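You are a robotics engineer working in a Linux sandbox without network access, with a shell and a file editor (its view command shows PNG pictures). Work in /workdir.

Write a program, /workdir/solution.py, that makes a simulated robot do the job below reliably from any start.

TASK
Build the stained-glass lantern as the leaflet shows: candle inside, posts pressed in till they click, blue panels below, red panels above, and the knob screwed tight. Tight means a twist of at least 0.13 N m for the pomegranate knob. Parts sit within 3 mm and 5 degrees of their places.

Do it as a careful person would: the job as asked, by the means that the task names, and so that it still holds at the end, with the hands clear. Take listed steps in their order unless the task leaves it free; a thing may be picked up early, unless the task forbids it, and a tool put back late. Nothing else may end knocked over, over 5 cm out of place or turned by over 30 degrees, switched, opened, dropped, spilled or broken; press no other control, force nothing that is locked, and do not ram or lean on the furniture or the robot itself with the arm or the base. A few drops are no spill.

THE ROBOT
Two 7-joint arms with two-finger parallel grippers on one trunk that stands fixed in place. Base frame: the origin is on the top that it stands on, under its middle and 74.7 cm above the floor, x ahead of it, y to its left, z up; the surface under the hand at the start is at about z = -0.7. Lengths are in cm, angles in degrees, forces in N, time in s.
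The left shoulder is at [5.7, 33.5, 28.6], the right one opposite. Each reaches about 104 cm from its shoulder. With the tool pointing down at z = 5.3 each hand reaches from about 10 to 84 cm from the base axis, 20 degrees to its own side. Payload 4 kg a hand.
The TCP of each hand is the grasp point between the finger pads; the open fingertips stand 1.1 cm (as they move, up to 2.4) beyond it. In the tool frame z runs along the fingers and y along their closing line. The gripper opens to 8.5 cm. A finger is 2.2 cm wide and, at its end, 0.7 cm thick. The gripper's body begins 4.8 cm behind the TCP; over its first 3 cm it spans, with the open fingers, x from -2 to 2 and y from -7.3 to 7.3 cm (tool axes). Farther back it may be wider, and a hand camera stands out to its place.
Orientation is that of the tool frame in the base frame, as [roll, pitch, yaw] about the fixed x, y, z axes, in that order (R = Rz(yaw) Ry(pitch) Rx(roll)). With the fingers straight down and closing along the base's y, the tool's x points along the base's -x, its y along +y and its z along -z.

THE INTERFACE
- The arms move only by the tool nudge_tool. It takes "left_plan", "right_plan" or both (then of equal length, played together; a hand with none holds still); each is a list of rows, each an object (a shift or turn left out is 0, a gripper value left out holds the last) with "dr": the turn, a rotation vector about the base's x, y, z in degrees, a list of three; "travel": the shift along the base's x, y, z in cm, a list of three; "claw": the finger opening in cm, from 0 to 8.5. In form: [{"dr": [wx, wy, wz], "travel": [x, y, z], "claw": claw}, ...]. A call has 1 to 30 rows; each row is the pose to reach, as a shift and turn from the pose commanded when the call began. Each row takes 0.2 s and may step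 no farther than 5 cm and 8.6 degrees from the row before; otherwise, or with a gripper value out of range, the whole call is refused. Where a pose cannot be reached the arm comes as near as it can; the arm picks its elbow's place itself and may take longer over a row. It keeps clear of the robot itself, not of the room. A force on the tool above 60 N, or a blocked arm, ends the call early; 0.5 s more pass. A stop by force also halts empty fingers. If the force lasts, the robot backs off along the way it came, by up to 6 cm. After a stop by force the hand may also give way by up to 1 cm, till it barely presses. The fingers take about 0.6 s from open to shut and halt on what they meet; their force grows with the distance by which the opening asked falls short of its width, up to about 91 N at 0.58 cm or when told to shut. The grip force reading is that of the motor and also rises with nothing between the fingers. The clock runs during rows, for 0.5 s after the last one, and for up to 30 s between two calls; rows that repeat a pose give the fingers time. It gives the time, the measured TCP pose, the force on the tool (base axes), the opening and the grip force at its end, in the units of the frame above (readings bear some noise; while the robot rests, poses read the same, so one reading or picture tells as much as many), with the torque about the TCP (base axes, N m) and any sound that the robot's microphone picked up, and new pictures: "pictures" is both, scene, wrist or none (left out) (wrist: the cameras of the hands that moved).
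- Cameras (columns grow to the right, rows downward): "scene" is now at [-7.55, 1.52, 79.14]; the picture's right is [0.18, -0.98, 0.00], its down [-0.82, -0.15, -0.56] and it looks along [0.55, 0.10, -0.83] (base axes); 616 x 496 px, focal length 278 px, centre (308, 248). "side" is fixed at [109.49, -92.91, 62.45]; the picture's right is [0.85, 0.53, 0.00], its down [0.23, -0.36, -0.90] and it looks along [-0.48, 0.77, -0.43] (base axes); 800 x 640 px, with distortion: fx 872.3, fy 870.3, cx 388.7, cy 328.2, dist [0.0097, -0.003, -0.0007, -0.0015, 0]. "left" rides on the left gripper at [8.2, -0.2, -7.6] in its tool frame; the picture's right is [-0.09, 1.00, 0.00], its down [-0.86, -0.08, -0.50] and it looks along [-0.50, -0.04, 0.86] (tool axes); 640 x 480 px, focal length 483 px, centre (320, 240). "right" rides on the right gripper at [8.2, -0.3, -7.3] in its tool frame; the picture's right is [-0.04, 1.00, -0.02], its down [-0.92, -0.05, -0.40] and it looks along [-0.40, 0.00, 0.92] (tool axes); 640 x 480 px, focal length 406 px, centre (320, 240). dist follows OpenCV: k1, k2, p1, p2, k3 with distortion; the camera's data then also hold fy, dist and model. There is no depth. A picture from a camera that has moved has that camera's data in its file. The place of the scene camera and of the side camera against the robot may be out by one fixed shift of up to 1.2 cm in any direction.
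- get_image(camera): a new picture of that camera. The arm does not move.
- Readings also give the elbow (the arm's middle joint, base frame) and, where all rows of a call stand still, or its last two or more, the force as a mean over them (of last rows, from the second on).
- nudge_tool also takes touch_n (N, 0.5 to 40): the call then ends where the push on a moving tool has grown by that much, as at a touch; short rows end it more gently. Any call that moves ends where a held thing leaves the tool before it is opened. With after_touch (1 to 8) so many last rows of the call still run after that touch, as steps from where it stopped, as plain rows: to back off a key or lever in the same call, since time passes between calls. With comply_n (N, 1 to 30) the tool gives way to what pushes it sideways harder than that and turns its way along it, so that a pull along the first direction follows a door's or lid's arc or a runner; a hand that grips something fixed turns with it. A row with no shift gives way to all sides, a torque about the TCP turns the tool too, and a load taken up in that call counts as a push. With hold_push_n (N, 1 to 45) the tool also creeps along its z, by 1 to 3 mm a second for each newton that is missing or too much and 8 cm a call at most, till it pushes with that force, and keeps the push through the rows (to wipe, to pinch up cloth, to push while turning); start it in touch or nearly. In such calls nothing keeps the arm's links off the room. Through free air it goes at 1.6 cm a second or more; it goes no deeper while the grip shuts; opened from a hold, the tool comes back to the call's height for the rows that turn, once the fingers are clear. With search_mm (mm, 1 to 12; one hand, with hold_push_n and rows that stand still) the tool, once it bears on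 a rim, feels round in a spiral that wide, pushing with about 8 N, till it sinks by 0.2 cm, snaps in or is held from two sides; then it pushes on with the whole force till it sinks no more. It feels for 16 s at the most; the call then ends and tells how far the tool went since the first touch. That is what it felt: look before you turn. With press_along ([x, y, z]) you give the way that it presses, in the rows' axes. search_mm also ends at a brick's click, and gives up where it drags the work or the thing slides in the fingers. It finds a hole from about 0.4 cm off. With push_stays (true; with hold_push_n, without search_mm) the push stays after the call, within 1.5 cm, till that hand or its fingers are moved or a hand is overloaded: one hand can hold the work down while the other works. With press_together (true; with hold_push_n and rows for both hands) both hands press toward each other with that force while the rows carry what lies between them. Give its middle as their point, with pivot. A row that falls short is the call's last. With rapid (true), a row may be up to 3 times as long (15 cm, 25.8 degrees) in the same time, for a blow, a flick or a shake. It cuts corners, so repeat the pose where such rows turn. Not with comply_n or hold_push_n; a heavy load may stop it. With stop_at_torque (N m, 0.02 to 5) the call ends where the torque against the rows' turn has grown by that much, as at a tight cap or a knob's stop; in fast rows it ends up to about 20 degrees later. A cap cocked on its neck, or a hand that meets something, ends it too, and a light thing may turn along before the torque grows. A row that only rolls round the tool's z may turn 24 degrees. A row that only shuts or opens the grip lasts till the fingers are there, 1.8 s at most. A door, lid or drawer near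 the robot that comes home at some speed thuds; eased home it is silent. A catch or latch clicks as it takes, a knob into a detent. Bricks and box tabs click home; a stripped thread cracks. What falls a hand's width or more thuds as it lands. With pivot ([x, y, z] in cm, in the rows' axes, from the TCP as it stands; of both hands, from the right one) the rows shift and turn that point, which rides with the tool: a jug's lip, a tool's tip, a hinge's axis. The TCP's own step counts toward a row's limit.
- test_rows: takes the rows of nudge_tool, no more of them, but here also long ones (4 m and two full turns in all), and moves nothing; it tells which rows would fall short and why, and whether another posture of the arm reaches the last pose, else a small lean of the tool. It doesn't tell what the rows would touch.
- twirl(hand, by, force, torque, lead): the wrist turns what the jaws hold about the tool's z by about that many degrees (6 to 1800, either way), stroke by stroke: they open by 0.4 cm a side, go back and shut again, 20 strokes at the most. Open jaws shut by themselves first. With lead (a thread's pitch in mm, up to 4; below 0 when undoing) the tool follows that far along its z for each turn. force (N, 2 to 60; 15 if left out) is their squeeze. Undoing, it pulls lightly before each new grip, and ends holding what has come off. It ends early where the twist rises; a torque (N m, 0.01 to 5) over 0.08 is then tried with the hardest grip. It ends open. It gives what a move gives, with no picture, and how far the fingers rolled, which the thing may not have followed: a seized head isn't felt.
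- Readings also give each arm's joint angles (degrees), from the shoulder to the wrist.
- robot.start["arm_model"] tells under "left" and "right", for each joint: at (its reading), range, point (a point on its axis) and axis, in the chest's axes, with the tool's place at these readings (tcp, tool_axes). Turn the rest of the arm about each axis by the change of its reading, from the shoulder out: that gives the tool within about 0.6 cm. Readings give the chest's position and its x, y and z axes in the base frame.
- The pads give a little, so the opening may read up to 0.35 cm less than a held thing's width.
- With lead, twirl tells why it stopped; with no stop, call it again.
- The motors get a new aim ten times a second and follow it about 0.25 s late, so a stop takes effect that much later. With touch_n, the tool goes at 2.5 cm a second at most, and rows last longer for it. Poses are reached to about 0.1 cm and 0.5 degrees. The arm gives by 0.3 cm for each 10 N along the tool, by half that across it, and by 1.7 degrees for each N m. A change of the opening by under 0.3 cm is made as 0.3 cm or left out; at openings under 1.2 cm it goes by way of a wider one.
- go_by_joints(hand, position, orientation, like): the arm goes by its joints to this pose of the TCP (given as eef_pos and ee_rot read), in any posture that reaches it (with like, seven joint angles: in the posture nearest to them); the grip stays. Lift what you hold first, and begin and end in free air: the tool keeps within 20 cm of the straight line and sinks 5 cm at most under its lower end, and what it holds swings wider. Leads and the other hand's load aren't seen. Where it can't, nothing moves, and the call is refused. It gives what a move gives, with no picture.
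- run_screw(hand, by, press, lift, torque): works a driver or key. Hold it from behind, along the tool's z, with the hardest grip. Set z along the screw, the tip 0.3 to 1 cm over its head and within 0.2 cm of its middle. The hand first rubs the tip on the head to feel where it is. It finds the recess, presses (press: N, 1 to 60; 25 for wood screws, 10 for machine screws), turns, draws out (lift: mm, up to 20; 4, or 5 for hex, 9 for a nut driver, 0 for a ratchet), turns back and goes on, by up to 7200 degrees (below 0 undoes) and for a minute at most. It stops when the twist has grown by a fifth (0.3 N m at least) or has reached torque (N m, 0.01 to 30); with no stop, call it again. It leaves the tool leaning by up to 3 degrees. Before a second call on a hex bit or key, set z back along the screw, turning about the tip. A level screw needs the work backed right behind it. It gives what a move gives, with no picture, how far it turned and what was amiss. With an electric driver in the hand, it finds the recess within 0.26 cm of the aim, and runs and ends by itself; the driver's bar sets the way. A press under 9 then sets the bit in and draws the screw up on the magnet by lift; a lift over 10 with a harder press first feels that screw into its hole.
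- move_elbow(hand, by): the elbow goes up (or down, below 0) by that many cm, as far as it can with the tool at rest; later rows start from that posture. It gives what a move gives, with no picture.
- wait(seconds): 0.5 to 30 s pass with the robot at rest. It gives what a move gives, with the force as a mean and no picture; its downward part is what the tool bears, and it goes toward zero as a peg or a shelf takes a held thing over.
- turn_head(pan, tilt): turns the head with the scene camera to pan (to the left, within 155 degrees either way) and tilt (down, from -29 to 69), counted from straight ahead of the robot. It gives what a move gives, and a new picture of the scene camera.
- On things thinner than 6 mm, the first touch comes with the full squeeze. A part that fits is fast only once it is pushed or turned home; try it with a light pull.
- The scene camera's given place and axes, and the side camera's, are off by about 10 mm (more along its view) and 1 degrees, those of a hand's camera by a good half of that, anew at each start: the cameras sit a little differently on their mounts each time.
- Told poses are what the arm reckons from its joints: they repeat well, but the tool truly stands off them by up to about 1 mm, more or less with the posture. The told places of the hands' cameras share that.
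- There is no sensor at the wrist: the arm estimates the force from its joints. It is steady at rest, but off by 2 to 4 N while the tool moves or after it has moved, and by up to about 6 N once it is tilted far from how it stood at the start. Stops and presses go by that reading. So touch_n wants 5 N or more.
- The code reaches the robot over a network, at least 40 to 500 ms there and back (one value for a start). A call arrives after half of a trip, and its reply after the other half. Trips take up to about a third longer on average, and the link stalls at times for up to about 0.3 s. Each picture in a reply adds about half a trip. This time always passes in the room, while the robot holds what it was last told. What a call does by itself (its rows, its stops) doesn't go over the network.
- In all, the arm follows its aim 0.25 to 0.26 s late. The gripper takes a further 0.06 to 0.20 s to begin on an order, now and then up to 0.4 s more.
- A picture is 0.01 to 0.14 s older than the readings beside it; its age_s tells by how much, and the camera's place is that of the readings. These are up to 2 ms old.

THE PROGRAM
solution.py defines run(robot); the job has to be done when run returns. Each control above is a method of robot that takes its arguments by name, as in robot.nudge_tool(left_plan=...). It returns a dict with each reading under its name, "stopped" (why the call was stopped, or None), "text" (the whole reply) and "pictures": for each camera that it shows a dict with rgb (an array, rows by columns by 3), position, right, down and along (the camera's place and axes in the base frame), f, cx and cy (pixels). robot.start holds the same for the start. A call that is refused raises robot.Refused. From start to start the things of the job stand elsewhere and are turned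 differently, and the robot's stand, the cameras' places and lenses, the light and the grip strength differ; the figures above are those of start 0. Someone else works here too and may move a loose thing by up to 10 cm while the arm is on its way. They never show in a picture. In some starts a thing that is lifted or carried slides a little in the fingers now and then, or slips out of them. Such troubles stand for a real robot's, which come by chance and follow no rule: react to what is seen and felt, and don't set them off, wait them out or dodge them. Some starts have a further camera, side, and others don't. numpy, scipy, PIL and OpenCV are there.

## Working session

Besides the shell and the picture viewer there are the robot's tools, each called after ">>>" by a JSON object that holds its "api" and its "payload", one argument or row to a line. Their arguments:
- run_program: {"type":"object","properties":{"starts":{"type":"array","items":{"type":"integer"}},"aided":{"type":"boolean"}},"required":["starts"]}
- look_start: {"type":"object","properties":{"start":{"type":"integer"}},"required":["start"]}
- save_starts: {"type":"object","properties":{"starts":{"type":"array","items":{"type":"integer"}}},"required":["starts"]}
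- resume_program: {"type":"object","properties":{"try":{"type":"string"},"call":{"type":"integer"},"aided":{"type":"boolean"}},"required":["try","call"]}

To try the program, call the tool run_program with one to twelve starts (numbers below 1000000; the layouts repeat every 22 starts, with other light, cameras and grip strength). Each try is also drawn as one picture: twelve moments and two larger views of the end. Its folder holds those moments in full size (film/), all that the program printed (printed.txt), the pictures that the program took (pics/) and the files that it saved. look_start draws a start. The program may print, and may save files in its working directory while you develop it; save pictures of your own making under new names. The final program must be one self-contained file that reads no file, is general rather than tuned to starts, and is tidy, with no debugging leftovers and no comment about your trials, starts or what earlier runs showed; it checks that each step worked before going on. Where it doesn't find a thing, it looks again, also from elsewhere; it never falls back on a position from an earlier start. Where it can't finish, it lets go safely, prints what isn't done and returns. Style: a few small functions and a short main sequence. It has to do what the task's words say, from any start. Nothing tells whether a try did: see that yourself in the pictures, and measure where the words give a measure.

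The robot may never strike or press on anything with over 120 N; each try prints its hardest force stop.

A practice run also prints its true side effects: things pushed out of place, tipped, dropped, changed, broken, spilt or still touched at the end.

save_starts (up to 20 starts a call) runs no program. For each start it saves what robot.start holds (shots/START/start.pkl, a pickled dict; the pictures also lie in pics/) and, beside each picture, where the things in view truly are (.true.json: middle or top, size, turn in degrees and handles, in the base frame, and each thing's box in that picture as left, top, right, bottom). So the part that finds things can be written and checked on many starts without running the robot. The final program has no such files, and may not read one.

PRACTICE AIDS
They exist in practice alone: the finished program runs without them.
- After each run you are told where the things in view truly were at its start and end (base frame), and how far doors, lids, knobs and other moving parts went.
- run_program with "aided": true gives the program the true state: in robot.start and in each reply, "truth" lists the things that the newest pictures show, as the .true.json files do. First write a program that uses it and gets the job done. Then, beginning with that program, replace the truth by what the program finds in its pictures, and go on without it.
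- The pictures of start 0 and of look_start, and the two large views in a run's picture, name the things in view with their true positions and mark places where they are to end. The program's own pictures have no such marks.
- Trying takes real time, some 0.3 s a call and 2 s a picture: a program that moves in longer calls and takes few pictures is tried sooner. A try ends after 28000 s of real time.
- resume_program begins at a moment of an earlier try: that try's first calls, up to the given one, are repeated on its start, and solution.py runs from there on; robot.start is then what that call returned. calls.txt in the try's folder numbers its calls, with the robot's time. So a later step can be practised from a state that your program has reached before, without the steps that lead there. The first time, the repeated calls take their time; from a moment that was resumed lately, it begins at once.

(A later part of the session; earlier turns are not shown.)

```bash
cd /workdir && cat src/0*.py src/10_geometry.py src/20_shapes.py src/25_parts.py 2>/dev/null
```

```text
"""Builds the stained-glass lantern: candle, posts, blue panels, rails, red panels, frame, roof, knob.

Parts are found by fitting edge models to the hand cameras' pictures. Lengths are in cm, angles in
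degrees, and a pose is a 4 x 4 matrix in the robot's base frame unless said otherwise.
"""
from copy import copy
from dataclasses import dataclass
from functools import cache, cached_property
from itertools import product
from operator import itemgetter

import cv2
import numpy as np
from numpy.linalg import inv, norm
from scipy.spatial import ConvexHull, cKDTree
from scipy.spatial.transform import Rotation

UP = np.array([0.0, 0.0, 1.0])
DOWN = np.diag([-1.0, 1.0, -1.0, 1.0])  # the tool with its fingers straight down
CORNERS = [(1, 1), (-1, 1), (-1, -1), (1, -1)]
last = itemgetter(-1)


class Trouble(Exception):
    """A step did not work."""


# ---------------------------------------------------------------- geometry

def pose(shift=(0, 0, 0), turn=(0, 0, 0)):
    T = np.eye(4)
    T[:3, :3], T[:3, 3] = cv2.Rodrigues(np.radians(turn))[0], shift
    return T


def yawed(angle, shift=(0, 0, 0)):
    return pose(shift, (0, 0, angle))


def raised(T, height):
    return pose(height * UP) @ T


def placed(T, position):
    return pose(position - T[:3, 3]) @ T


def scaled(factor):
    return np.diag([factor, factor, factor, 1.0])


def apply(T, points):
    return np.asarray(points) @ T[:3, :3].T + T[:3, 3]


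def unit(v):
    return v / (norm(v, axis=-1, keepdims=True) + 1e-12)


def change(A, B):
    """Shift and rotation vector that lead from pose A to pose B."""
    return B[:3, 3] - A[:3, 3], Rotation.from_matrix(B[:3, :3] @ A[:3, :3].T).as_rotvec(degrees=True)


def near(A, B, distance, angle):
    shift, turn = change(A, B)
    return norm(shift) < distance and norm(turn) < angle


def swing(a, b):
    """The shortest rotation vector that takes direction a to direction b."""
    return unit(np.cross(a, b)) * np.degrees(np.arccos(np.clip(a @ b, -1, 1)))


def heading(v):
    return np.degrees(np.arctan2(v[1], v[0]))


# ---------------------------------------------------------------- shapes

def rect(a, b, z, x=0, y=0):
    return np.array([(x + i * a, y + j * b, z) for i, j in CORNERS], float)


def box(a, b, bottom, top, x=0, y=0):
    return np.r_[rect(a, b, bottom, x, y), rect(a, b, top, x, y)]


def slat(a, b, c):
    """A box about the origin whose four edges along x are bevelled."""
    return np.r_[box(a, b, 0.13 - c, c - 0.13), box(a, b - 0.1, -c, c)]


def ring(radius, z, x=0, y=0, n=24):
    a = np.arange(n) * 2 * np.pi / n
    return np.c_[x + radius * np.cos(a), y + radius * np.sin(a), np.full(n, z)]


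def lathe(*profile, n=24):
    return np.vstack([ring(radius, z, n=n) for radius, z in profile])


class Shape:
    """A union of convex pieces, with points along its edges and along outlines drawn on its faces."""

    def __init__(self, pieces, outlines=(), step=0.3):
        self.pieces, self.outlines, self.step, self.planes, edges = pieces, outlines, step, [], []
        for piece in pieces:
            hull = ConvexHull(piece)
            self.planes.append(np.unique(hull.equations.round(5), axis=0))
            for (i, k), j in np.ndenumerate(hull.neighbors):
                n1, n2 = hull.equations[[i, j], :3]
                if i < j and n1 @ n2 < 0.999:
                    edges.append((*piece[np.delete(hull.simplices[i], k)], n1, n2))
        for line in outlines:
            normal = unit(np.cross(line[1] - line[0], line[2] - line[1]))
            edges += [(a, b, normal, 0 * UP) for a, b in zip(line, np.roll(line, 1, 0))]
        rows = []
        for a, b, n1, n2 in edges:
            n, along = max(round(norm(b - a) / step), min(3, int(norm(b - a) / 0.3) + 1)), unit(b - a)
            rows += [(a + (b - a) * (i + 0.5) / n, along, n1, n2) for i in range(n)]
        p, along, n1, n2 = np.transpose(rows, (1, 0, 2))
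        keep = np.minimum(self.distance(p + .01 * n1 - .003 * n2), self.distance(p + .01 * n2 - .003 * n1)) > 0
        keep |= ~n2.any(1)
        self.points, self.along, self.n1, self.n2 = p[keep], along[keep], n1[keep], n2[keep]

    @cached_property
    def skin(self):
        """Points scattered densely over the surface."""
        faces = np.vstack([piece[ConvexHull(piece).simplices] for piece in self.pieces])
        areas = norm(np.cross(faces[:, 1] - faces[:, 0], faces[:, 2] - faces[:, 0]), axis=1) / 2
        faces = faces.repeat(np.ceil(30 * areas).astype(int), 0)
        return (np.random.default_rng(0).dirichlet([1, 1, 1], len(faces))[:, :, None] * faces).sum(1)

    def distance(self, points):
        return np.min([(h[:, :3] @ points.T + h[:, 3:]).max(0) for h in self.planes], 0)

    def hides(self, points, eye):
        """Which of the points lie behind the shape as seen from the eye."""
        hidden, rays = np.zeros(len(points), bool), eye - points
        starts = points + 0.03 * unit(rays)
        for h in self.planes:
            slope = h[:, :3] @ rays.T + 1e-12
            t = -(h[:, :3] @ starts.T + h[:, 3:] + 1e-3) / slope
            hidden |= np.where(slope < 0, t, 0).max(0).clip(0) < np.where(slope > 0, t, 1).min(0).clip(None, 1)
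        return hidden

    def behind(self, others):
        """This shape as partly hidden by (shape, pose) pairs."""
        screened = copy(self)
        screened.planes = self.planes + [planes @ inv(T) for shape, T in others for planes in shape.planes]
        return screened

    def visible(self, eye):
        """Indices of the edge points that show as a silhouette or a crease."""
        front1, front2 = (((eye - self.points) * n).sum(1) > 0 for n in (self.n1, self.n2))
        i = np.flatnonzero((front1 ^ front2) | (front1 & ((self.n1 * self.n2).sum(1) < 0.75)))
        return i[~self.hides(self.points[i], eye)]


def joined(members):
    """One shape made of (shape, pose) pairs."""
    return Shape([apply(T, p) for shape, T in members for p in shape.pieces],
                 [apply(T, p) for shape, T in members for p in shape.outlines], members[0][0].step)


def fingertip(width):
    """How far the fingertips stand beyond the TCP at this opening."""
    return np.sqrt(5.715 ** 2 - (width / 2 - 0.6) ** 2) - 3.29


def pads(width):
    """The two rounded finger pads in the tool frame, with the seams between their rubber and metal."""
    tip, w = fingertip(width), width / 2
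    face = [(0.8, tip - 4, 0), (1.1, tip - 3.7, 0), *ring(0.55, 0, 0.55, tip - 0.55, n=16)]
    pad = np.array([(s * x, w + y, z) for (x, z, _), s, y in product(face, (1, -1), (0, 0.65))])
    seam = rect(0.25, 1.6, 1.1, w + 0.4, tip - 2.1)[:, [2, 0, 1]]
    return Shape([pad, pad * [1, -1, 1]], [seam, seam[::-1] * [1, -1, 1]], step=0.15)


def fingers(width):
    """Pads, their backs and the links that carry them, as convex pieces in the tool frame."""
    tip, w = fingertip(width), width / 2
    link = np.r_[rect(1.4, 0.7, tip - 3.6, 0, w + 0.7), rect(1.5, 1.5, tip - 4.3, 0, w + 1.5), box(2, 3.2 + w / 9, -8, -5.8, 0, 3.2 + w / 9)]
    half = [box(1.1, 0.36, tip - 3.7, tip, 0, w + 0.36), box(0.8, 0.68, tip - 3.7, tip - 0.65, 0, w + 0.68), link]
    return half + [piece * [1, -1, 1] for piece in half]


@cache
def hand_points(width):
    """Points on the whole hand in the tool frame; its upper parts are taken a little larger than they are."""
    hand = Shape(fingers(width) + [
        box(2.2, 4.5, -10, -7), lathe((4.2, -9.7), (5, -17), (5.5, -36), n=12), box(2.3, 2, -13, -8.2, 8.1),
        box(1.5, 2.2, -12, -8.2, -4.4), box(4.4, 5, -17, -13.5, 4.4)], step=0.5)
    return np.r_[hand.points, hand.skin[::25]]


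# ---------------------------------------------------------------- the kit at its nominal size

PITCH, BOARD, ARC = 4.92, 0.72, np.radians([0, 30, 60, 90])
FREE = (.5, .5, .5, 5, 5, 5)
QUARTERS = [yawed(angle) for angle in (0, 90, 180, 270)]
BASE = Shape([np.vstack([box(a, a, 0.4 - h, 0.9 + h) for a, h in zip(6.95 + 0.4 * np.cos(ARC), 0.4 * np.sin(ARC))]),
              box(6.41, 6.41, 1, 2.8)],
             [rect(0.595, 0.595, 2.8, i * PITCH, j * PITCH) for i, j in CORNERS] + [ring(1.76, 2.8, n=36)], 0.4)
CANDLE = Shape([lathe((1.7, 0), (1.7, 4.9), n=36)])
POST = Shape([box(0.555, 0.555, 0, 1.3), box(0.47, 0.47, 1.25, 15.63),
              lathe((0.34, 15.5), (0.34, 16.25), (0.21, 16.47), n=12)]
             + [apply(T, np.r_[box(0.335, 0.335, 1.25, 15.44, 0.605, 0.605), rect(0.215, 0.215, 15.63, 0.615, 0.615)])
                for T in QUARTERS], step=0.6)
PANEL = Shape([slat(4.32, 0.235, 3.3)], step=0.2)
RAIL = Shape([box(3.82, 0.567, -0.567, 0.567), slat(4.32, 0.24, 0.55)], step=0.2)
FRAME = Shape([apply(T, box(6.12, 1.17, 0, 1.22, 0, 4.95)) for T in QUARTERS],
              [ring(0.39, 1.22, i * PITCH, j * PITCH, 12) for i, j in CORNERS], 0.4)
ROOF = Shape([np.r_[box(4.8, 4.8, 0.65, 0.9), rect(1.2, 1.2, 3.4)], box(3.6, 3.6, 0, 0.7),
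              lathe((1.05, 3.3), (1.05, 4.55)), lathe((0.25, 4.5), (0.25, 6.1), n=12)])
KNOB = Shape([lathe((0.8, 0), (1.15, 0.5), (1.25, 1.1), (1.15, 1.7), (0.85, 2.2), (0.3, 2.6)),
              lathe((0.3, 2.5), (0.5, 3.15), n=12)])
POST_BOARD = Shape([box(15.05, 14.1, 0, BOARD)] + [box(1.4, 1.4, 0.5, 2, -3.3, y) for y in (-9.9, -3.3, 3.3, 9.9)], step=1)
PANEL_BOARD = Shape([box(15.05, 14.1, 0, BOARD)]
                    + [box(0.85, 3.8, 0.5, 1.7, x, y) for x, y in product((-3.85, 1.45, 6.7, 12), (-6.45, 6.45))], step=1)
LEAFLET = Shape([np.r_[rect(0.1, 20, 0.2, 7.1), rect(0, 20, 25.6, -7.2)]], step=1)
PEDESTAL = Shape([lathe((6, 0), (6, 35), n=12), box(6.5, 6.5, 0, 1.5)], step=1)


@dataclass(eq=False)
class Grasp:
    """The tool's pose on a part, the part's width there, the opening to come with, and how poor a choice it is."""
    pose: np.ndarray
    width: float
    opening: float
    cost: float

    @cached_property
    def hand(self):
        """Points on the open and on the closed hand, in the tool frame."""
        closed = hand_points(round(self.width, 1))
        return np.r_[hand_points(round(self.opening, 1)), closed[closed[:, 2] > -3] - 0.15 * UP]


class Kind:
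    """A sort of thing at the kit's size.

    turns: the rotations that leave it the same. doubt: how freely it can stand, along and about its axes.
    grips: places for the pads' round ends (y is the closing line), each with the width there; the first is best.
    seats: its places in the frame of the lantern's base. entry: how far it sinks into a seat.
    """

    def __init__(self, name, scale, shape, turns=(), doubt=(), grips=(), leans=(), seats=(), entry=0):
        self.name, self.turns, self.doubt, self.entry, self.grasps = name, turns, doubt, entry * scale, []
        self.shape = joined([(shape, scaled(scale))])
        self.middle, self.seats = self.shape.points.mean(0), [placed(T, T[:3, 3] * scale) for T in seats]
        for (grip, width), lean, room in product(grips, leans, (2, 0.8)):
            T = placed(grip, grip[:3, 3] * scale) @ pose(0.55 * abs(np.sin(np.radians(lean))) * UP, (0, lean, 0))
            T = T @ DOWN @ pose((0.55 - fingertip(width * scale)) * UP)
            cost = abs(lean) / 12 + norm((grip - grips[0][0])[:3, 3]) + (room < 1)
            self.grasps.append(Grasp(T, width * scale, min(width * scale + room, 8.5), cost))


def kit(s):
    def sides(z, x=0):
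        return [T @ pose((x, PITCH, z)) for T in QUARTERS]

    def across(x, y):
        return pose((x, y, 0), (-90, 0, 0))

    flips = [pose(turn=turn) for turn in ((0, 0, 0), (0, 0, 180), (180, 0, 0), (0, 180, 0))]
    round_, flat = [yawed(a) for a in range(0, 360, 30)], (.5, .5, .02, .1, .1, 5)
    small, wide = range(-40, 41, 10), [*range(-60, 61, 10), -90, 90]
    panel = [(pose((x, 0, z)), 0.48) for x, z in product((0, -1.2, 1.2, -2.2, 2.2), (2.1, 2.6))]
    panel += [(across(x, 0.33), 6.6) for x in (-1.5, 1.5, -2.3, 2.3, -3.2, 3.2)]
    rail = [(pose((x, 0, 0.15)), 1.13) for x in (0, -0.8, 0.8, -1.5, 1.5, -3, 3)]
    rail += [(across(x, 0.15), 1.13) for x in (-1.2, 1.2, -2.8, 2.8)]
    return {kind.name: kind for kind in [
        Kind("base", s, BASE, QUARTERS, flat, [(yawed(a, (0, 3.9, 2.2)), 5.05) for a in (0, 180)], small, [pose()]),
        Kind("candle", s, CANDLE, round_, flat, [(pose(3.1 * UP), 3.4)], wide, [pose(1.27 * UP)], 1.53),
        Kind("post", s, POST, QUARTERS, (.5, .5, .02, 2, 2, 5), [(pose((x, 0, 13.4)), 1.89) for x in (0, -0.3, 0.3)],
             wide, sides(1.55, PITCH), 1.25),
        Kind("blue panel", s, PANEL, flips, flat, panel, small, sides(6.1), 14.4),
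        Kind("rail", s, RAIL, flips, (.5, .5, .5, .1, 5, 5), rail, small, sides(9.97), 7.8),
        Kind("red panel", s, PANEL, flips, flat, panel, small, sides(13.83), 6.65),
        Kind("frame", s, FRAME, QUARTERS, FREE, [(yawed(a, (0, 4.95, 0.72)), 2.34) for a in (0, 180)], small,
             [pose(17.18 * UP)], 0.85),
        Kind("roof", s, ROOF, QUARTERS, FREE, [(yawed(a, 4.1 * UP), 2.1) for a in (0, 45)], small,
             [pose(17.75 * UP)], 0.65),
        Kind("knob", s, KNOB, round_, flat, [(pose(0.9 * UP), 2.5)], wide, [pose(22.3 * UP)], 1.55),
        Kind("post board", s, POST_BOARD), Kind("panel board", s, PANEL_BOARD),
        Kind("leaflet", 1, LEAFLET), Kind("pedestal", 1, PEDESTAL)]}


@dataclass(eq=False)
class Thing:
    kind: Kind
    pose: np.ndarray
    redness: float = 0.0

    @property
    def points(self):
        return apply(self.pose, self.kind.shape.points)

    def covers(self, point):
        return self.kind.shape.distance(apply(inv(self.pose), [point]))[0] < 0.4
```

```bash
cd /workdir && cat src/30_vision.py src/35_find.py src/37_heights.py
```

```text
# ---------------------------------------------------------------- edge fitting

def camera_pose(picture):
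    axes = np.transpose([picture[key] for key in ("right", "down", "along")])
    return pose(picture["position"], Rotation.from_matrix(axes).as_rotvec(degrees=True))


def sample(image, pixels):
    return cv2.remap(image, pixels.astype("f4"), None, cv2.INTER_LINEAR)


class View:
    """A hand camera's picture, with the tool pose it was taken from and a mask of what is in the way."""

    def __init__(self, picture, tool, mount, wood):
        self.tool, self.mount, self.wood = tool, mount, wood
        self.focal, self.centre = picture["f"], np.array([picture["cx"], picture["cy"]]) - 0.5
        self.image = cv2.GaussianBlur(picture["rgb"].astype("f4"), (0, 0), 0.8)
        self.mask_out([])

    @property
    def camera(self):
        return self.tool @ self.mount

    def pixels(self, to_camera, points):
        q = apply(to_camera, points)
        return q[..., :2] / np.maximum(q[..., 2:], 0.3) * self.focal + self.centre

    def mask_out(self, pieces):
        """Hides convex pieces that are given in the tool frame."""
        mask = np.ones(self.image.shape[:2], "f4")
        for piece in pieces:
            cv2.fillConvexPoly(mask, cv2.convexHull(self.pixels(inv(self.mount), piece).astype("i4")), 0)
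        self.mask = cv2.erode(mask, np.ones((9, 9)), borderValue=0)
        return self

    def colours(self, points):
        """The picture's colours at a grid of points, and which of them it shows."""
        pixels = self.pixels(inv(self.camera), points)
        return sample(self.image, pixels), sample(self.mask, pixels)

    def shows(self, points):
        return self.colours(points[None])[1].mean() > 0.6


def match_edges(shape, view, to_camera, reach):
    """Pairs each visible edge point with the picture's edge across it: points, pixels, normals, weights."""
    i = shape.visible(inv(to_camera)[:3, 3])
    i = i[sample(view.mask, view.pixels(to_camera, shape.points)[None])[0, i] > 0.9]
    if not len(i):
        return np.zeros((0, 3)), np.zeros((0, 2)), np.zeros((0, 2)), np.zeros(0)
    points = shape.points[i]
    pixels = view.pixels(to_camera, points)
    along = unit(view.pixels(to_camera, points + 0.01 * shape.along[i]) - pixels)
    across = along[:, ::-1] * [1, -1]
    offsets = np.arange(-reach - 1.5, reach + 1.6, 0.5)
    lines = pixels[:, None] + offsets[:, None] * across[:, None]
    colours = np.mean([sample(view.image, lines + k * along[:, None]) for k in (-1, 0, 1)], 0)
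    steps = norm(colours[:, 4:] - colours[:, :-4], axis=2)
    before, at, after, offsets = steps[:, :-2], steps[:, 1:-1], steps[:, 2:], offsets[3:-3]
    contrast = at / (norm(colours[:, 3:-3], axis=2) + 40) * sample(view.mask, lines[:, 3:-3])
    weights = np.where((at >= before) & (at > after), contrast ** 2 / (contrast ** 2 + 0.06 ** 2), 0)
    best = np.arange(len(points)), (weights * np.exp(-0.5 * (offsets / reach) ** 2)).argmax(1)
    peak = 0.25 * (before - after)[best] / np.minimum((before - 2 * at + after)[best], -1e-6)
    return points, pixels + (offsets[best[1]] + peak.clip(-0.3, 0.3))[:, None] * across, across, weights[best]


def solve(terms, spread, reaches):
    """Finds the parameters q that lay shapes on the edges of views, and the share of edges that agree.

    A term is (shape, view, function from q and view to the shape's pose in that camera's frame).
    """
    spread = np.array(spread, float) + 1e-5
    q = np.zeros(len(spread))
    for reach in reaches:
        matches = [(view, place, *match_edges(shape, view, place(q, view), reach)) for shape, view, place in terms]
        strength = np.concatenate([match[-1] for match in matches])
        if len(strength) < 8:
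            return q, 0.0

        def misses(q):
            return np.concatenate([((view.pixels(place(q, view), points) - pixels) * across).sum(1)
                                   for view, place, points, pixels, across, _ in matches if len(points)])

        miss = misses(q)
        slopes = np.transpose([(misses(q + d) - miss) * 1e3 for d in np.diag(spread) * 1e-3])
        step = np.zeros(len(q))
        for width in np.geomspace(reach, max(0.8, reach / 4), 8):
            weight = strength / (1 + ((miss + slopes @ step) / width) ** 2) ** 2
            step = -np.linalg.solve(slopes.T * weight @ slopes + np.eye(len(q)), slopes.T * weight @ miss + q / spread)
        q = q + step * spread
    return q, np.mean(strength * np.exp(-0.5 * ((miss + slopes @ step) / 0.8) ** 2))


def fit(shape, T, views, spread, reaches=(8, 5, 3, 2, 2)):
    """Refines a shape's pose and tells how well it fits. Spread is the doubt along and about its own axes."""
    def moved(q):
        return T @ pose(q[:3], q[3:])

    q, score = solve([(shape, view, lambda q, view: inv(view.camera) @ moved(q)) for view in views], spread, reaches)
    return moved(q), score


# ---------------------------------------------------------------- finding things

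CELL = 0.15


def level_grid(views, z):
    """Points in a level plane under the cameras."""
    eyes = np.array([view.camera[:3, 3] for view in views])
    (x0, y0, _), (x1, y1, _) = eyes.min(0) - 0.45 * eyes[0, 2], eyes.max(0) + 0.45 * eyes[0, 2]
    x, y = np.mgrid[x0:x1:CELL, y0:y1:CELL]
    return np.dstack([x, y, np.full(x.shape, z)])


def evidence(views, grid):
    """What the views agree on in a level plane: edges (as vectors of twice their angle) and dark spots."""
    edges, lightest, count = 0, 0, 0.3
    for view in views:
        colours, shown = view.colours(grid)
        (dx, dy), light = np.gradient(colours, axis=(0, 1)), norm(colours, axis=2) + 40
        edge = ((dx + 1j * dy) ** 2).sum(2) / light ** 2
        edges, count = edges + shown * edge / (abs(edge) + 0.03 ** 2), count + shown
        lightest = np.maximum(lightest, light * shown)
    darkness = 1 - lightest / (cv2.blur(lightest, (35, 35)) + 1)
    return np.array([edges.real / count, edges.imag / count, np.tanh(3 * darkness)]) * (count > 2)


def candidates(shape, rest, views, yaws, count, dark=0):
    """The poses, turned and shifted from the resting pose, at which the shape's main outline shows best."""
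    i = shape.visible(apply(inv(rest), 1000 * UP))
    points, along = apply(rest, shape.points[i]), shape.along[i] @ rest[:3, :3].T
    level = max((abs(points[:, 2] - z) < 0.15 for z in sorted(points[:, 2])), key=sum)
    grid = level_grid(views, points[level, 2].mean())
    points, along = points[level] @ [1, 1j, 0] / CELL, along[level] @ [1, 1j, 0]
    fields, half, scores = evidence(views, grid), int(abs(points).max()) + 3, []
    for turn in np.exp(1j * np.radians(yaws)):
        cells, edge = (points * turn).round() + half * (1 + 1j), -(along * turn) ** 2
        templates = (np.histogram2d(cells.real, cells.imag, range(2 * half + 2), weights=weights)[0] / len(edge)
                     for weights in (edge.real, edge.imag, dark * abs(edge)))
        score = sum(cv2.filter2D(field, -1, template) for field, template in zip(fields, templates))
        scores.append(cv2.GaussianBlur(score, (0, 0), 0.7))
    best, which = np.max(scores, 0), np.argmax(scores, 0)
    peaks = np.argwhere((best == cv2.dilate(best, np.ones((13, 13)))) & (best > 0.15))
    peaks = sorted(map(tuple, peaks), key=lambda cell: -best[cell])[:count]
    return [yawed(yaws[which[cell]], grid[cell] * [1, 1, 0]) @ rest for cell in peaks]


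def tints(views, points):
    """The logarithms of red, green and blue that the views show at these points, less those of the base's wood."""
    shown = [np.log(colours[mask > 0.9] + 10) - view.wood for view in views for colours, mask in [view.colours(points[None])]]
    return np.vstack(shown + [np.zeros(3)])


def redness(panel, views):
    """Above zero for a red panel and below for a blue one, from the two views that see most of its face."""
    glass = apply(panel, list(product(np.linspace(-3.3, 3.3, 24), [0], np.linspace(-1.5, 2.2, 12))))
    views = sorted((view for view in views if view.shows(glass)),
                   key=lambda view: abs(unit((view.camera - panel)[:3, 3]) @ panel[:3, 1]))
    red, green, blue = tints(views[-2:], glass).T
    return np.percentile(red - green, 75) + np.percentile(red - blue, 15) - 0.07


# ---------------------------------------------------------------- keeping clear

class Heights:
    """A map of how high the things on the table stand: as they are, and with room to spare round them."""

    def __init__(self, things, table):
        self.close = np.full((800, 1200), table, "f4")
        for thing in things:
            points = apply(thing.pose, thing.kind.shape.skin)
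            np.maximum.at(self.close, self.cells(points), points[:, 2].astype("f4"))
        self.close = cv2.erode(cv2.dilate(self.close, np.ones((7, 7))), np.ones((5, 5)))
        self.roomy = cv2.dilate(self.close, cv2.getStructuringElement(cv2.MORPH_ELLIPSE, (15, 15)))
        self.travel = np.maximum(self.roomy, table + 6) + 1.5

    @staticmethod
    def cells(points):
        return tuple(((points[:, :2] + [15, 90]) / CELL).astype(int).clip(0, [799, 1199]).T)

    def gap(self, level, points):
        """How far the points stay above one of the maps."""
        return (points[:, 2] - level[self.cells(points)]).min()
```

```bash
cd /workdir && cat src/40_arm.py src/45_calibrate.py src/50_table.py
```

```text
# ---------------------------------------------------------------- arms

class Arm:
    """One arm with its gripper and hand camera."""

    def __init__(self, robot, name):
        self.robot, self.name, self.side = robot, name, 1 if name == "left" else -1
        model = robot.start["arm_model"][name]
        shoulder, elbow, wrist = np.array(model["point"])[[1, 3, 5]]
        self.shoulder = shoulder + robot.start["chest position"]
        self.links = norm(elbow - shoulder), norm(wrist - elbow), norm(model["tcp"] - wrist)
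        self.home = yawed(170 * self.side, (34, 50 * self.side, 40)) @ DOWN
        self.heard = ""
        self.read(robot.start)
        self.aim, self.held = self.pose, None  # a held thing has its pose in the tool frame
        self.told_mount = inv(self.pose) @ camera_pose(robot.start["pictures"][name])
        self.mount, self.wood = self.told_mount.copy(), np.zeros(3)  # all views share these, so they change in place

    def read(self, reply):
        self.reply, self.width = reply, reply[self.name + "_grip_width"]
        self.heard += str(reply.get("heard") or "")
        turn = Rotation.from_euler("xyz", reply[self.name + "_ee_rot"], degrees=True)
        self.pose = pose(reply[self.name + "_eef_pos"], turn.as_rotvec(degrees=True))

    def look(self):
        picture = self.robot.get_image(camera=self.name)["pictures"][self.name]
        return View(picture, camera_pose(picture) @ inv(self.told_mount), self.mount, self.wood).mask_out(fingers(self.width))

    def over(self, position, yaw):
        """The tool pose that puts the camera at this place, looking straight down."""
        return yawed(yaw + 90, position) @ pose(turn=(180, 0, 0)) @ inv(self.mount)

    def wrist(self, T):
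        """The wrist's place as seen from the shoulder."""
        return T[:3, 3] - self.links[2] * T[:3, 2] - self.shoulder

    def angles(self, T):
        """The tool's lean (a rotation vector), its yaw, and that yaw counted from the wrist's mid-range."""
        lean = swing(-UP, T[:3, 2])
        middle = heading(self.wrist(T)) + 175 * self.side
        twist = (heading(-(pose(turn=-lean) @ T)[:3, 0]) - middle + 180) % 360 - 180
        return lean, middle + twist, twist

    def reaches(self, T, spare=0.0):
        wrist, (upper, lower, _) = self.wrist(T), self.links
        span = norm(wrist)
        if not 25.5 + spare < span < upper + lower - 1.6 - spare or T[2, 2] > -0.55 or T[1, 3] * self.side < -26:
            return False
        droop = np.degrees(np.arccos((lower ** 2 + span ** 2 - upper ** 2) / (2 * lower * span)))
        forearm = apply(pose(turn=droop * unit(np.cross(UP, wrist))), unit(wrist))
        return forearm @ T[:3, 2] > np.cos(np.radians(114 - 4 * spare)) and abs(self.angles(T)[2]) < 150 - 15 * spare

    def line(self, A, B, step=4.5):
        """Poses from A to B, turning the way round that the wrist allows."""
        (lean0, yaw0, _), (lean1, yaw1, _) = self.angles(A), self.angles(B)
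        shift = B[:3, 3] - A[:3, 3]
        n = int(max(norm(shift) / step, (abs(yaw1 - yaw0) + norm(lean1 - lean0)) / 8)) + 1
        return [pose(A[:3, 3] + t * shift, lean0 + t * (lean1 - lean0)) @ yawed(yaw0 + t * (yaw1 - yaw0)) @ DOWN
                for t in np.arange(1, n + 1) / n]

    def route(self, A, B, heights, width, held):
        """Poses that lead up from A, across everything in the way and down to B; none if out of reach."""
        points = hand_points(round(width, 1))
        if held:
            points = np.r_[points, apply(held.pose, held.kind.shape.points)]

        def leg(A, B):
            level = max(T[2, 3] - heights.gap(heights.travel, apply(T, points)) for T in [A] + self.line(A, B, 1.5))
            up, down = (raised(T, max(0, level - T[2, 3])) for T in (A, B))
            return self.line(A, up) + [up] + self.line(up, down) + [down] + self.line(down, B)

        nearer = [[pose(0.4 * (self.home - T)[:3, 3] * [1, 1, 0]) @ T] for T in (B, A)]
        ways = (sum(map(leg, [A] + via, via + [B]), []) for via in [[]] + nearer)
        return next((way for way in ways if all(self.reaches(T, -0.3) for T in way)), [])

    def follow(self, poses, claw=None, **options):
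        """Goes through the poses and tells whether it got to the last one."""
        for first in range(0, len(poses), 30):
            part = poses[first:first + 30]
            rows = [dict(travel=shift.tolist(), dr=turn.tolist(), **({} if claw is None else {"claw": float(claw)}))
                    for shift, turn in (change(self.aim, T) for T in part)]
            self.read(self.robot.nudge_tool(**{self.name + "_plan": rows}, **options))
            self.aim = part[-1]
            if self.reply["stopped"] or "out of reach" in self.reply["text"] or not near(self.aim, self.pose, 1, 3):
                self.aim = self.pose
                if "left the tool" in self.reply["text"]:
                    self.held = None
                    raise Trouble(f"a part slipped from the {self.name} hand")
                return False
        return True

    def move(self, T, step=4.5, **options):
        return self.follow(self.line(self.aim, T, step) + [T, T], **options)

    def travel(self, T, heights, claw=None):
        way = self.route(self.aim, T, heights, claw or self.width, self.held)
        if not (way and self.follow(way + [T, T], claw)):
            raise Trouble(f"the {self.name} arm could not get to {T[:3, 3].round()}")

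    def lower(self, T, height):
        """Lowers the tool onto T from this height, slowly at both ends, till it touches; gives the height left."""
        levels = [height]
        while levels[-1] > -0.7:
            levels.append(levels[-1] - (0.5 if 1 < levels[-1] < height - 2 else 0.18))
        self.follow([raised(T, level) for level in levels], touch_n=6)
        return (self.pose - T)[2, 3]

    def grip(self, claw):
        self.follow([self.aim] * 2, claw)

    def unwind(self):
        """Rises and turns the wrist away from the end of its range, then goes home."""
        sense = self.side * np.sign(self.reply[self.name + "_joint angles"][6])
        high = raised(self.aim, self.home[2, 3] - self.aim[2, 3])
        self.follow(self.line(self.aim, high) + [high @ yawed(-sense * a) for a in range(0, 81, 8)], 8.5)
        self.move(self.home)


# ---------------------------------------------------------------- hand cameras

def survey(arm, shift=0):
    """Pictures from above of this arm's half of the table."""
    views = []
    for y, x in [(y, x) for y, way in ((54, 1), (37, -1), (20, 1), (3, -1)) for x in (31, 46, 61)[::way]]:
        arm.move(arm.over((x - shift, (y + shift) * arm.side, 48), 180 * arm.side), claw=8.5)
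        views.append(arm.look())
    return views


def circle(arm, centre):
    """Pictures of one place, with the camera turned four ways."""
    away, views = unit((centre - arm.shoulder) * [1, 1, 0]), []
    for twist in (-125, -45, 45, 125):
        upright = arm.over(43 * UP, heading(away) + 175 * arm.side + twist)
        poses = [pose(centre, lean * np.cross(away, UP)) @ upright for lean in range(5, 30, 3)]
        for T in [T for T in poses if arm.reaches(T, 0.3)][:1]:
            arm.move(T)
            views.append(arm.look())
    return views


def align_with_fingers(arm, views):
    """Corrects the camera's place by where the fingers show; returns a picture of the fingers alone."""
    still, shape = copy(views[0]).mask_out([]), pads(arm.width)
    still.image = np.median([view.image for view in views], 0)
    shifts = product(np.linspace(-1.2, 1.2, 8), np.linspace(-1.2, 1.2, 8), np.linspace(-2.8, 2.8, 9))
    fits = (fit(shape, still.tool @ pose(arm.mount[:3, :3] @ d), [still], (1, 1, 1, 0, 0, 0), (14, 8, 4, 2, 2))
            for d in shifts)
    arm.mount[:] = inv(max(fits, key=last)[0]) @ still.camera
    for view in views:
        view.mask_out(fingers(arm.width))
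    return still


def spot_base(views):
    """The rough pose and size of the lantern's base, and how well it fits."""
    found = []
    for size in (0.96, 1, 1.04, 1.08):
        shape = joined([(BASE, scaled(size))])
        for T in candidates(shape, pose(-0.5 * UP), views, np.arange(0, 90, 3), 3):
            found.append((size, *fit(shape, T, views, (1, 1, 1, 0, 0, 3))))
    return max(found, key=last, default=(1, np.eye(4), 0))


def calibrate(arm):
    """Finds how the camera sits on the hand, from the fingers and the base: views, base pose, kit size."""
    for shift in (0, 5, -3):
        views = survey(arm, shift)
        still = align_with_fingers(arm, views)
        size, rough, _ = spot_base(views[6:])
        around, tool = circle(arm, rough[:3, 3]), views[-2].tool

        def attempt(tilt):
            def unpack(q):
                fix = pose(q[:3], q[3:6] + tilt)
                return fix, placed(rough, apply(tool @ fix @ inv(tool), rough[:3, 3]) + q[6:9]) @ yawed(q[9]), size + q[10]

            def base_in(q, view):
                fix, T, s = unpack(q)
                return inv(view.tool @ fix @ view.mount) @ T @ scaled(s)

            terms = [(BASE, view, base_in) for view in views[6:] + around]
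            terms.append((pads(arm.width), still, lambda q, view: inv(unpack(q)[0] @ view.mount)))
            q, score = solve(terms, [0.1] * 3 + [1] * 6 + [3, 0.03], (8, 6, 4, 3, 2, 2))
            return *unpack(q), score

        fix, base, size, score = max(map(attempt, product((-0.8, 0, 0.8), (-0.8, 0, 0.8), [0])), key=last)
        if score > 0.55:
            arm.mount[:] = fix @ arm.mount
            arm.wood += np.median(tints(views, apply(base, size * ring(3.3, 2.8, n=60))), 0)
            arm.move(arm.home)
            return views, base, size
    raise Trouble("the lantern's base was not found")


# ---------------------------------------------------------------- what is on the table

NUDGES = [(0, 0, 0), (0.3, 0, 0), (-0.3, 0, 0), (0, 0.3, 0), (0, -0.3, 0)]
LEFT_PARTS, RIGHT_PARTS = ("post", "frame", "roof", "candle", "knob"), ("blue panel", "red panel", "rail")


class Table:
    """Where the lantern, the loose parts and the fixtures are."""

    def __init__(self, base, size, arms):
        self.kinds, self.size, self.level, self.base = kit(size), size, base[2, 3], base
        self.loose, self.built = [Thing(self.kinds["base"], base)], []  # built parts have poses in the base's frame
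        self.fixtures = [Thing(self.kinds["pedestal"], pose((*arm.shoulder[:2], self.level))) for arm in arms]

    def things(self):
        return [Thing(part.kind, self.base @ part.pose) for part in self.built] + self.loose + self.fixtures

    def heights(self, without=None):
        return Heights([thing for thing in self.things() if thing is not without], self.level)

    def build_on(self, base):
        self.loose.remove(base)
        self.base, self.built = base.pose, [Thing(base.kind, np.eye(4))]

    def free_seats(self, kind):
        return [self.base @ T for T in kind.seats if not any(near(T, part.pose, 0.5, 360) for part in self.built)]

    def missing(self, kind):
        return len(self.free_seats(kind)) - sum(part.kind is kind for part in self.loose)

    def taken(self, kind, T):
        return any(thing.covers(apply(T, kind.middle)) for thing in self.things())

    def resting(self, kind, turn=(0, 0, 0), height=0.0):
        T = pose(turn=turn)
        return raised(T, self.level + height * self.size - apply(T, kind.shape.points)[:, 2].min())

    def settled(self, kind, T):
        """A pose that is almost level made level, and one almost on the table or a board put onto it."""
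        axis = max(np.r_[T[:3, :3].T, -T[:3, :3].T], key=last)
        if axis[2] > 0.999:
            T = placed(pose(turn=swing(axis, UP)) @ T, T[:3, 3])
        gaps = self.level + np.array([0, BOARD * self.size]) - apply(T, kind.shape.points)[:, 2].min()
        return raised(T, sum(gap for gap in gaps if -0.15 < gap < 0.35))

    def free_places(self, part, turn=(0, 0, 0), yaws=(0, 90), step=4):
        """Poses for a part on flat and empty ground, those with the most room round them first."""
        heights, rest, places = self.heights(part), self.resting(part.kind, turn), []
        others = cKDTree(np.vstack([thing.points for thing in self.things()
                                    if thing is not part and "board" not in thing.kind.name]))
        for x, y, yaw in product(range(26, 59, step), range(-40, 41, step), yaws):
            T = yawed(yaw, (x, y, 0)) @ rest
            points = apply(T, part.kind.shape.skin[::5])
            ground = heights.close[heights.cells(points)].min()
            if heights.roomy[heights.cells(points)].max() < min(ground + 0.1, self.level + 1):
                room = min(others.query(points[::20])[0].min(), 8) - 0.05 * norm((T - part.pose)[:2, 3])
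                places.append((raised(T, ground - self.level), room))
        return [T for T, room in sorted(places, key=last, reverse=True)]

    def screened(self, part):
        """A part's shape as its neighbours hide it."""
        return part.kind.shape.behind([(thing.kind.shape, inv(part.pose) @ thing.pose) for thing in self.things()
                                       if thing is not part and near(thing.pose, part.pose, 35 if thing in self.fixtures else 9, 360)])

    def in_sight(self, part, views):
        """How many of the views show most of the part."""
        shape = self.screened(part)
        eyes = [apply(inv(part.pose), view.camera[:3, 3]) for view in views if view.shows(part.points)]
        return sum(len(shape.visible(eye)) > 0.55 * len(part.kind.shape.visible(eye)) for eye in eyes)

    def refit(self, part, views, poses=(), reaches=(5, 4, 3, 2, 2)):
        """A part's pose as the views show it, starting from its own or from these poses, and how well it fits."""
        shape, doubt = self.screened(part), part.kind.doubt if abs(part.pose[2, 2]) > 0.999 else FREE
        T, score = max((fit(shape, T, views, doubt, reaches) for T in poses or [part.pose]), key=last)
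        return self.settled(part.kind, T), score

    def refit_lantern(self, views, poses=()):
        """Tells whether the views show the lantern, where it stood or else at one of these poses."""
        shape = joined([(part.kind.shape, part.pose) for part in self.built])
        poses = poses or [pose(d) @ self.base for d in NUDGES]
        T, score = max((fit(shape, T, views, (.5, .5, 0, 0, 0, 2)) for T in poses), key=last)
        if score > 0.42:
            self.base = max(T @ QUARTERS, key=lambda T: T[:3, 0] @ self.base[:3, 0])
        return score > 0.42

    def find_fixture(self, name, views, side):
        """Adds a fixture that stands to this side of the base."""
        kind = self.kinds[name]
        poses = candidates(kind.shape, self.resting(kind), views, np.arange(-45, 45, 1.5), 99)
        poses = [T for T in poses if (T - self.base)[:2, 3] @ side > 12][:14]
        fits = [fit(kind.shape, T, views, (1, 2, 0, 0, 0, 1), (30, 20, 12, 8, 5, 3, 2)) for T in poses]
        self.fixtures += [Thing(kind, T) for T, score in sorted(fits, key=last)[-1:] if score > 0.3]

    def find(self, kind, views, rests):
        """Adds those missing parts of this kind that the views show in one of the resting poses."""
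        fits, count, dark = [], self.missing(kind), kind.name in ("post", "knob")
        for rest in rests:
            radius = norm(apply(rest, kind.shape.points)[:, :2], axis=1).max()
            alike = sum(np.allclose(rest[2], (rest @ turn)[2]) for turn in kind.turns)
            for T in candidates(kind.shape, rest, views, np.arange(0, 360 / alike, 17 / radius),
                                50 if kind.name == "rail" else 4 * count + 6, dark):
                if not self.taken(kind, T) and self.in_sight(Thing(kind, T), views) > 1:
                    T, score = self.refit(Thing(kind, T), views)
                    yellow = np.median(tints(views, apply(T, 0.5 * kind.shape.points)) @ (-1, 2, -1))
                    fits.append((T, score - max(0, yellow) * (kind.name == "rail")))
        for T, score in sorted(fits, key=last, reverse=True):
            if self.missing(kind) > 0 and score > 0.42 and not self.taken(kind, T):
                self.loose.append(Thing(kind, T, redness(T, views)))

    def sort_panels(self):
        blue, red = self.kinds["blue panel"], self.kinds["red panel"]
        panels = sorted((part for part in self.loose if part.kind in (blue, red)), key=lambda part: part.redness)
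        blues = max(sum(part.redness < 0 for part in panels), len(panels) - len(self.free_seats(red)))
        for i, part in enumerate(panels):
            part.kind = blue if i < min(blues, len(self.free_seats(blue))) else red

    def update(self, views, names=LEFT_PARTS + RIGHT_PARTS):
        """Forgets the parts that are no longer where they were, and looks for the missing ones."""
        for part in [part for part in self.loose if self.in_sight(part, views) > 2]:
            part.pose, score = self.refit(part, views)
            if score < 0.35:
                self.loose.remove(part)
        for kind in map(self.kinds.get, names):
            if self.missing(kind) > 0:
                turns = [(0, 0, 0), (90, 0, 0)] if kind.name == "rail" else [(0, 0, 0)]
                heights = (BOARD,) if kind.name == "post" else (0, BOARD)
                self.find(kind, views, [self.resting(kind, *way) for way in product(turns, heights)])
        self.sort_panels()

    def take_stock(self, left, right):
        self.find_fixture("leaflet", left[6:] + right, (-1, 0))
        self.find_fixture("post board", left, (0, 1))
        self.find_fixture("panel board", right, (0, -1))
        self.update(left, LEFT_PARTS)
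        self.update(right, RIGHT_PARTS)
```

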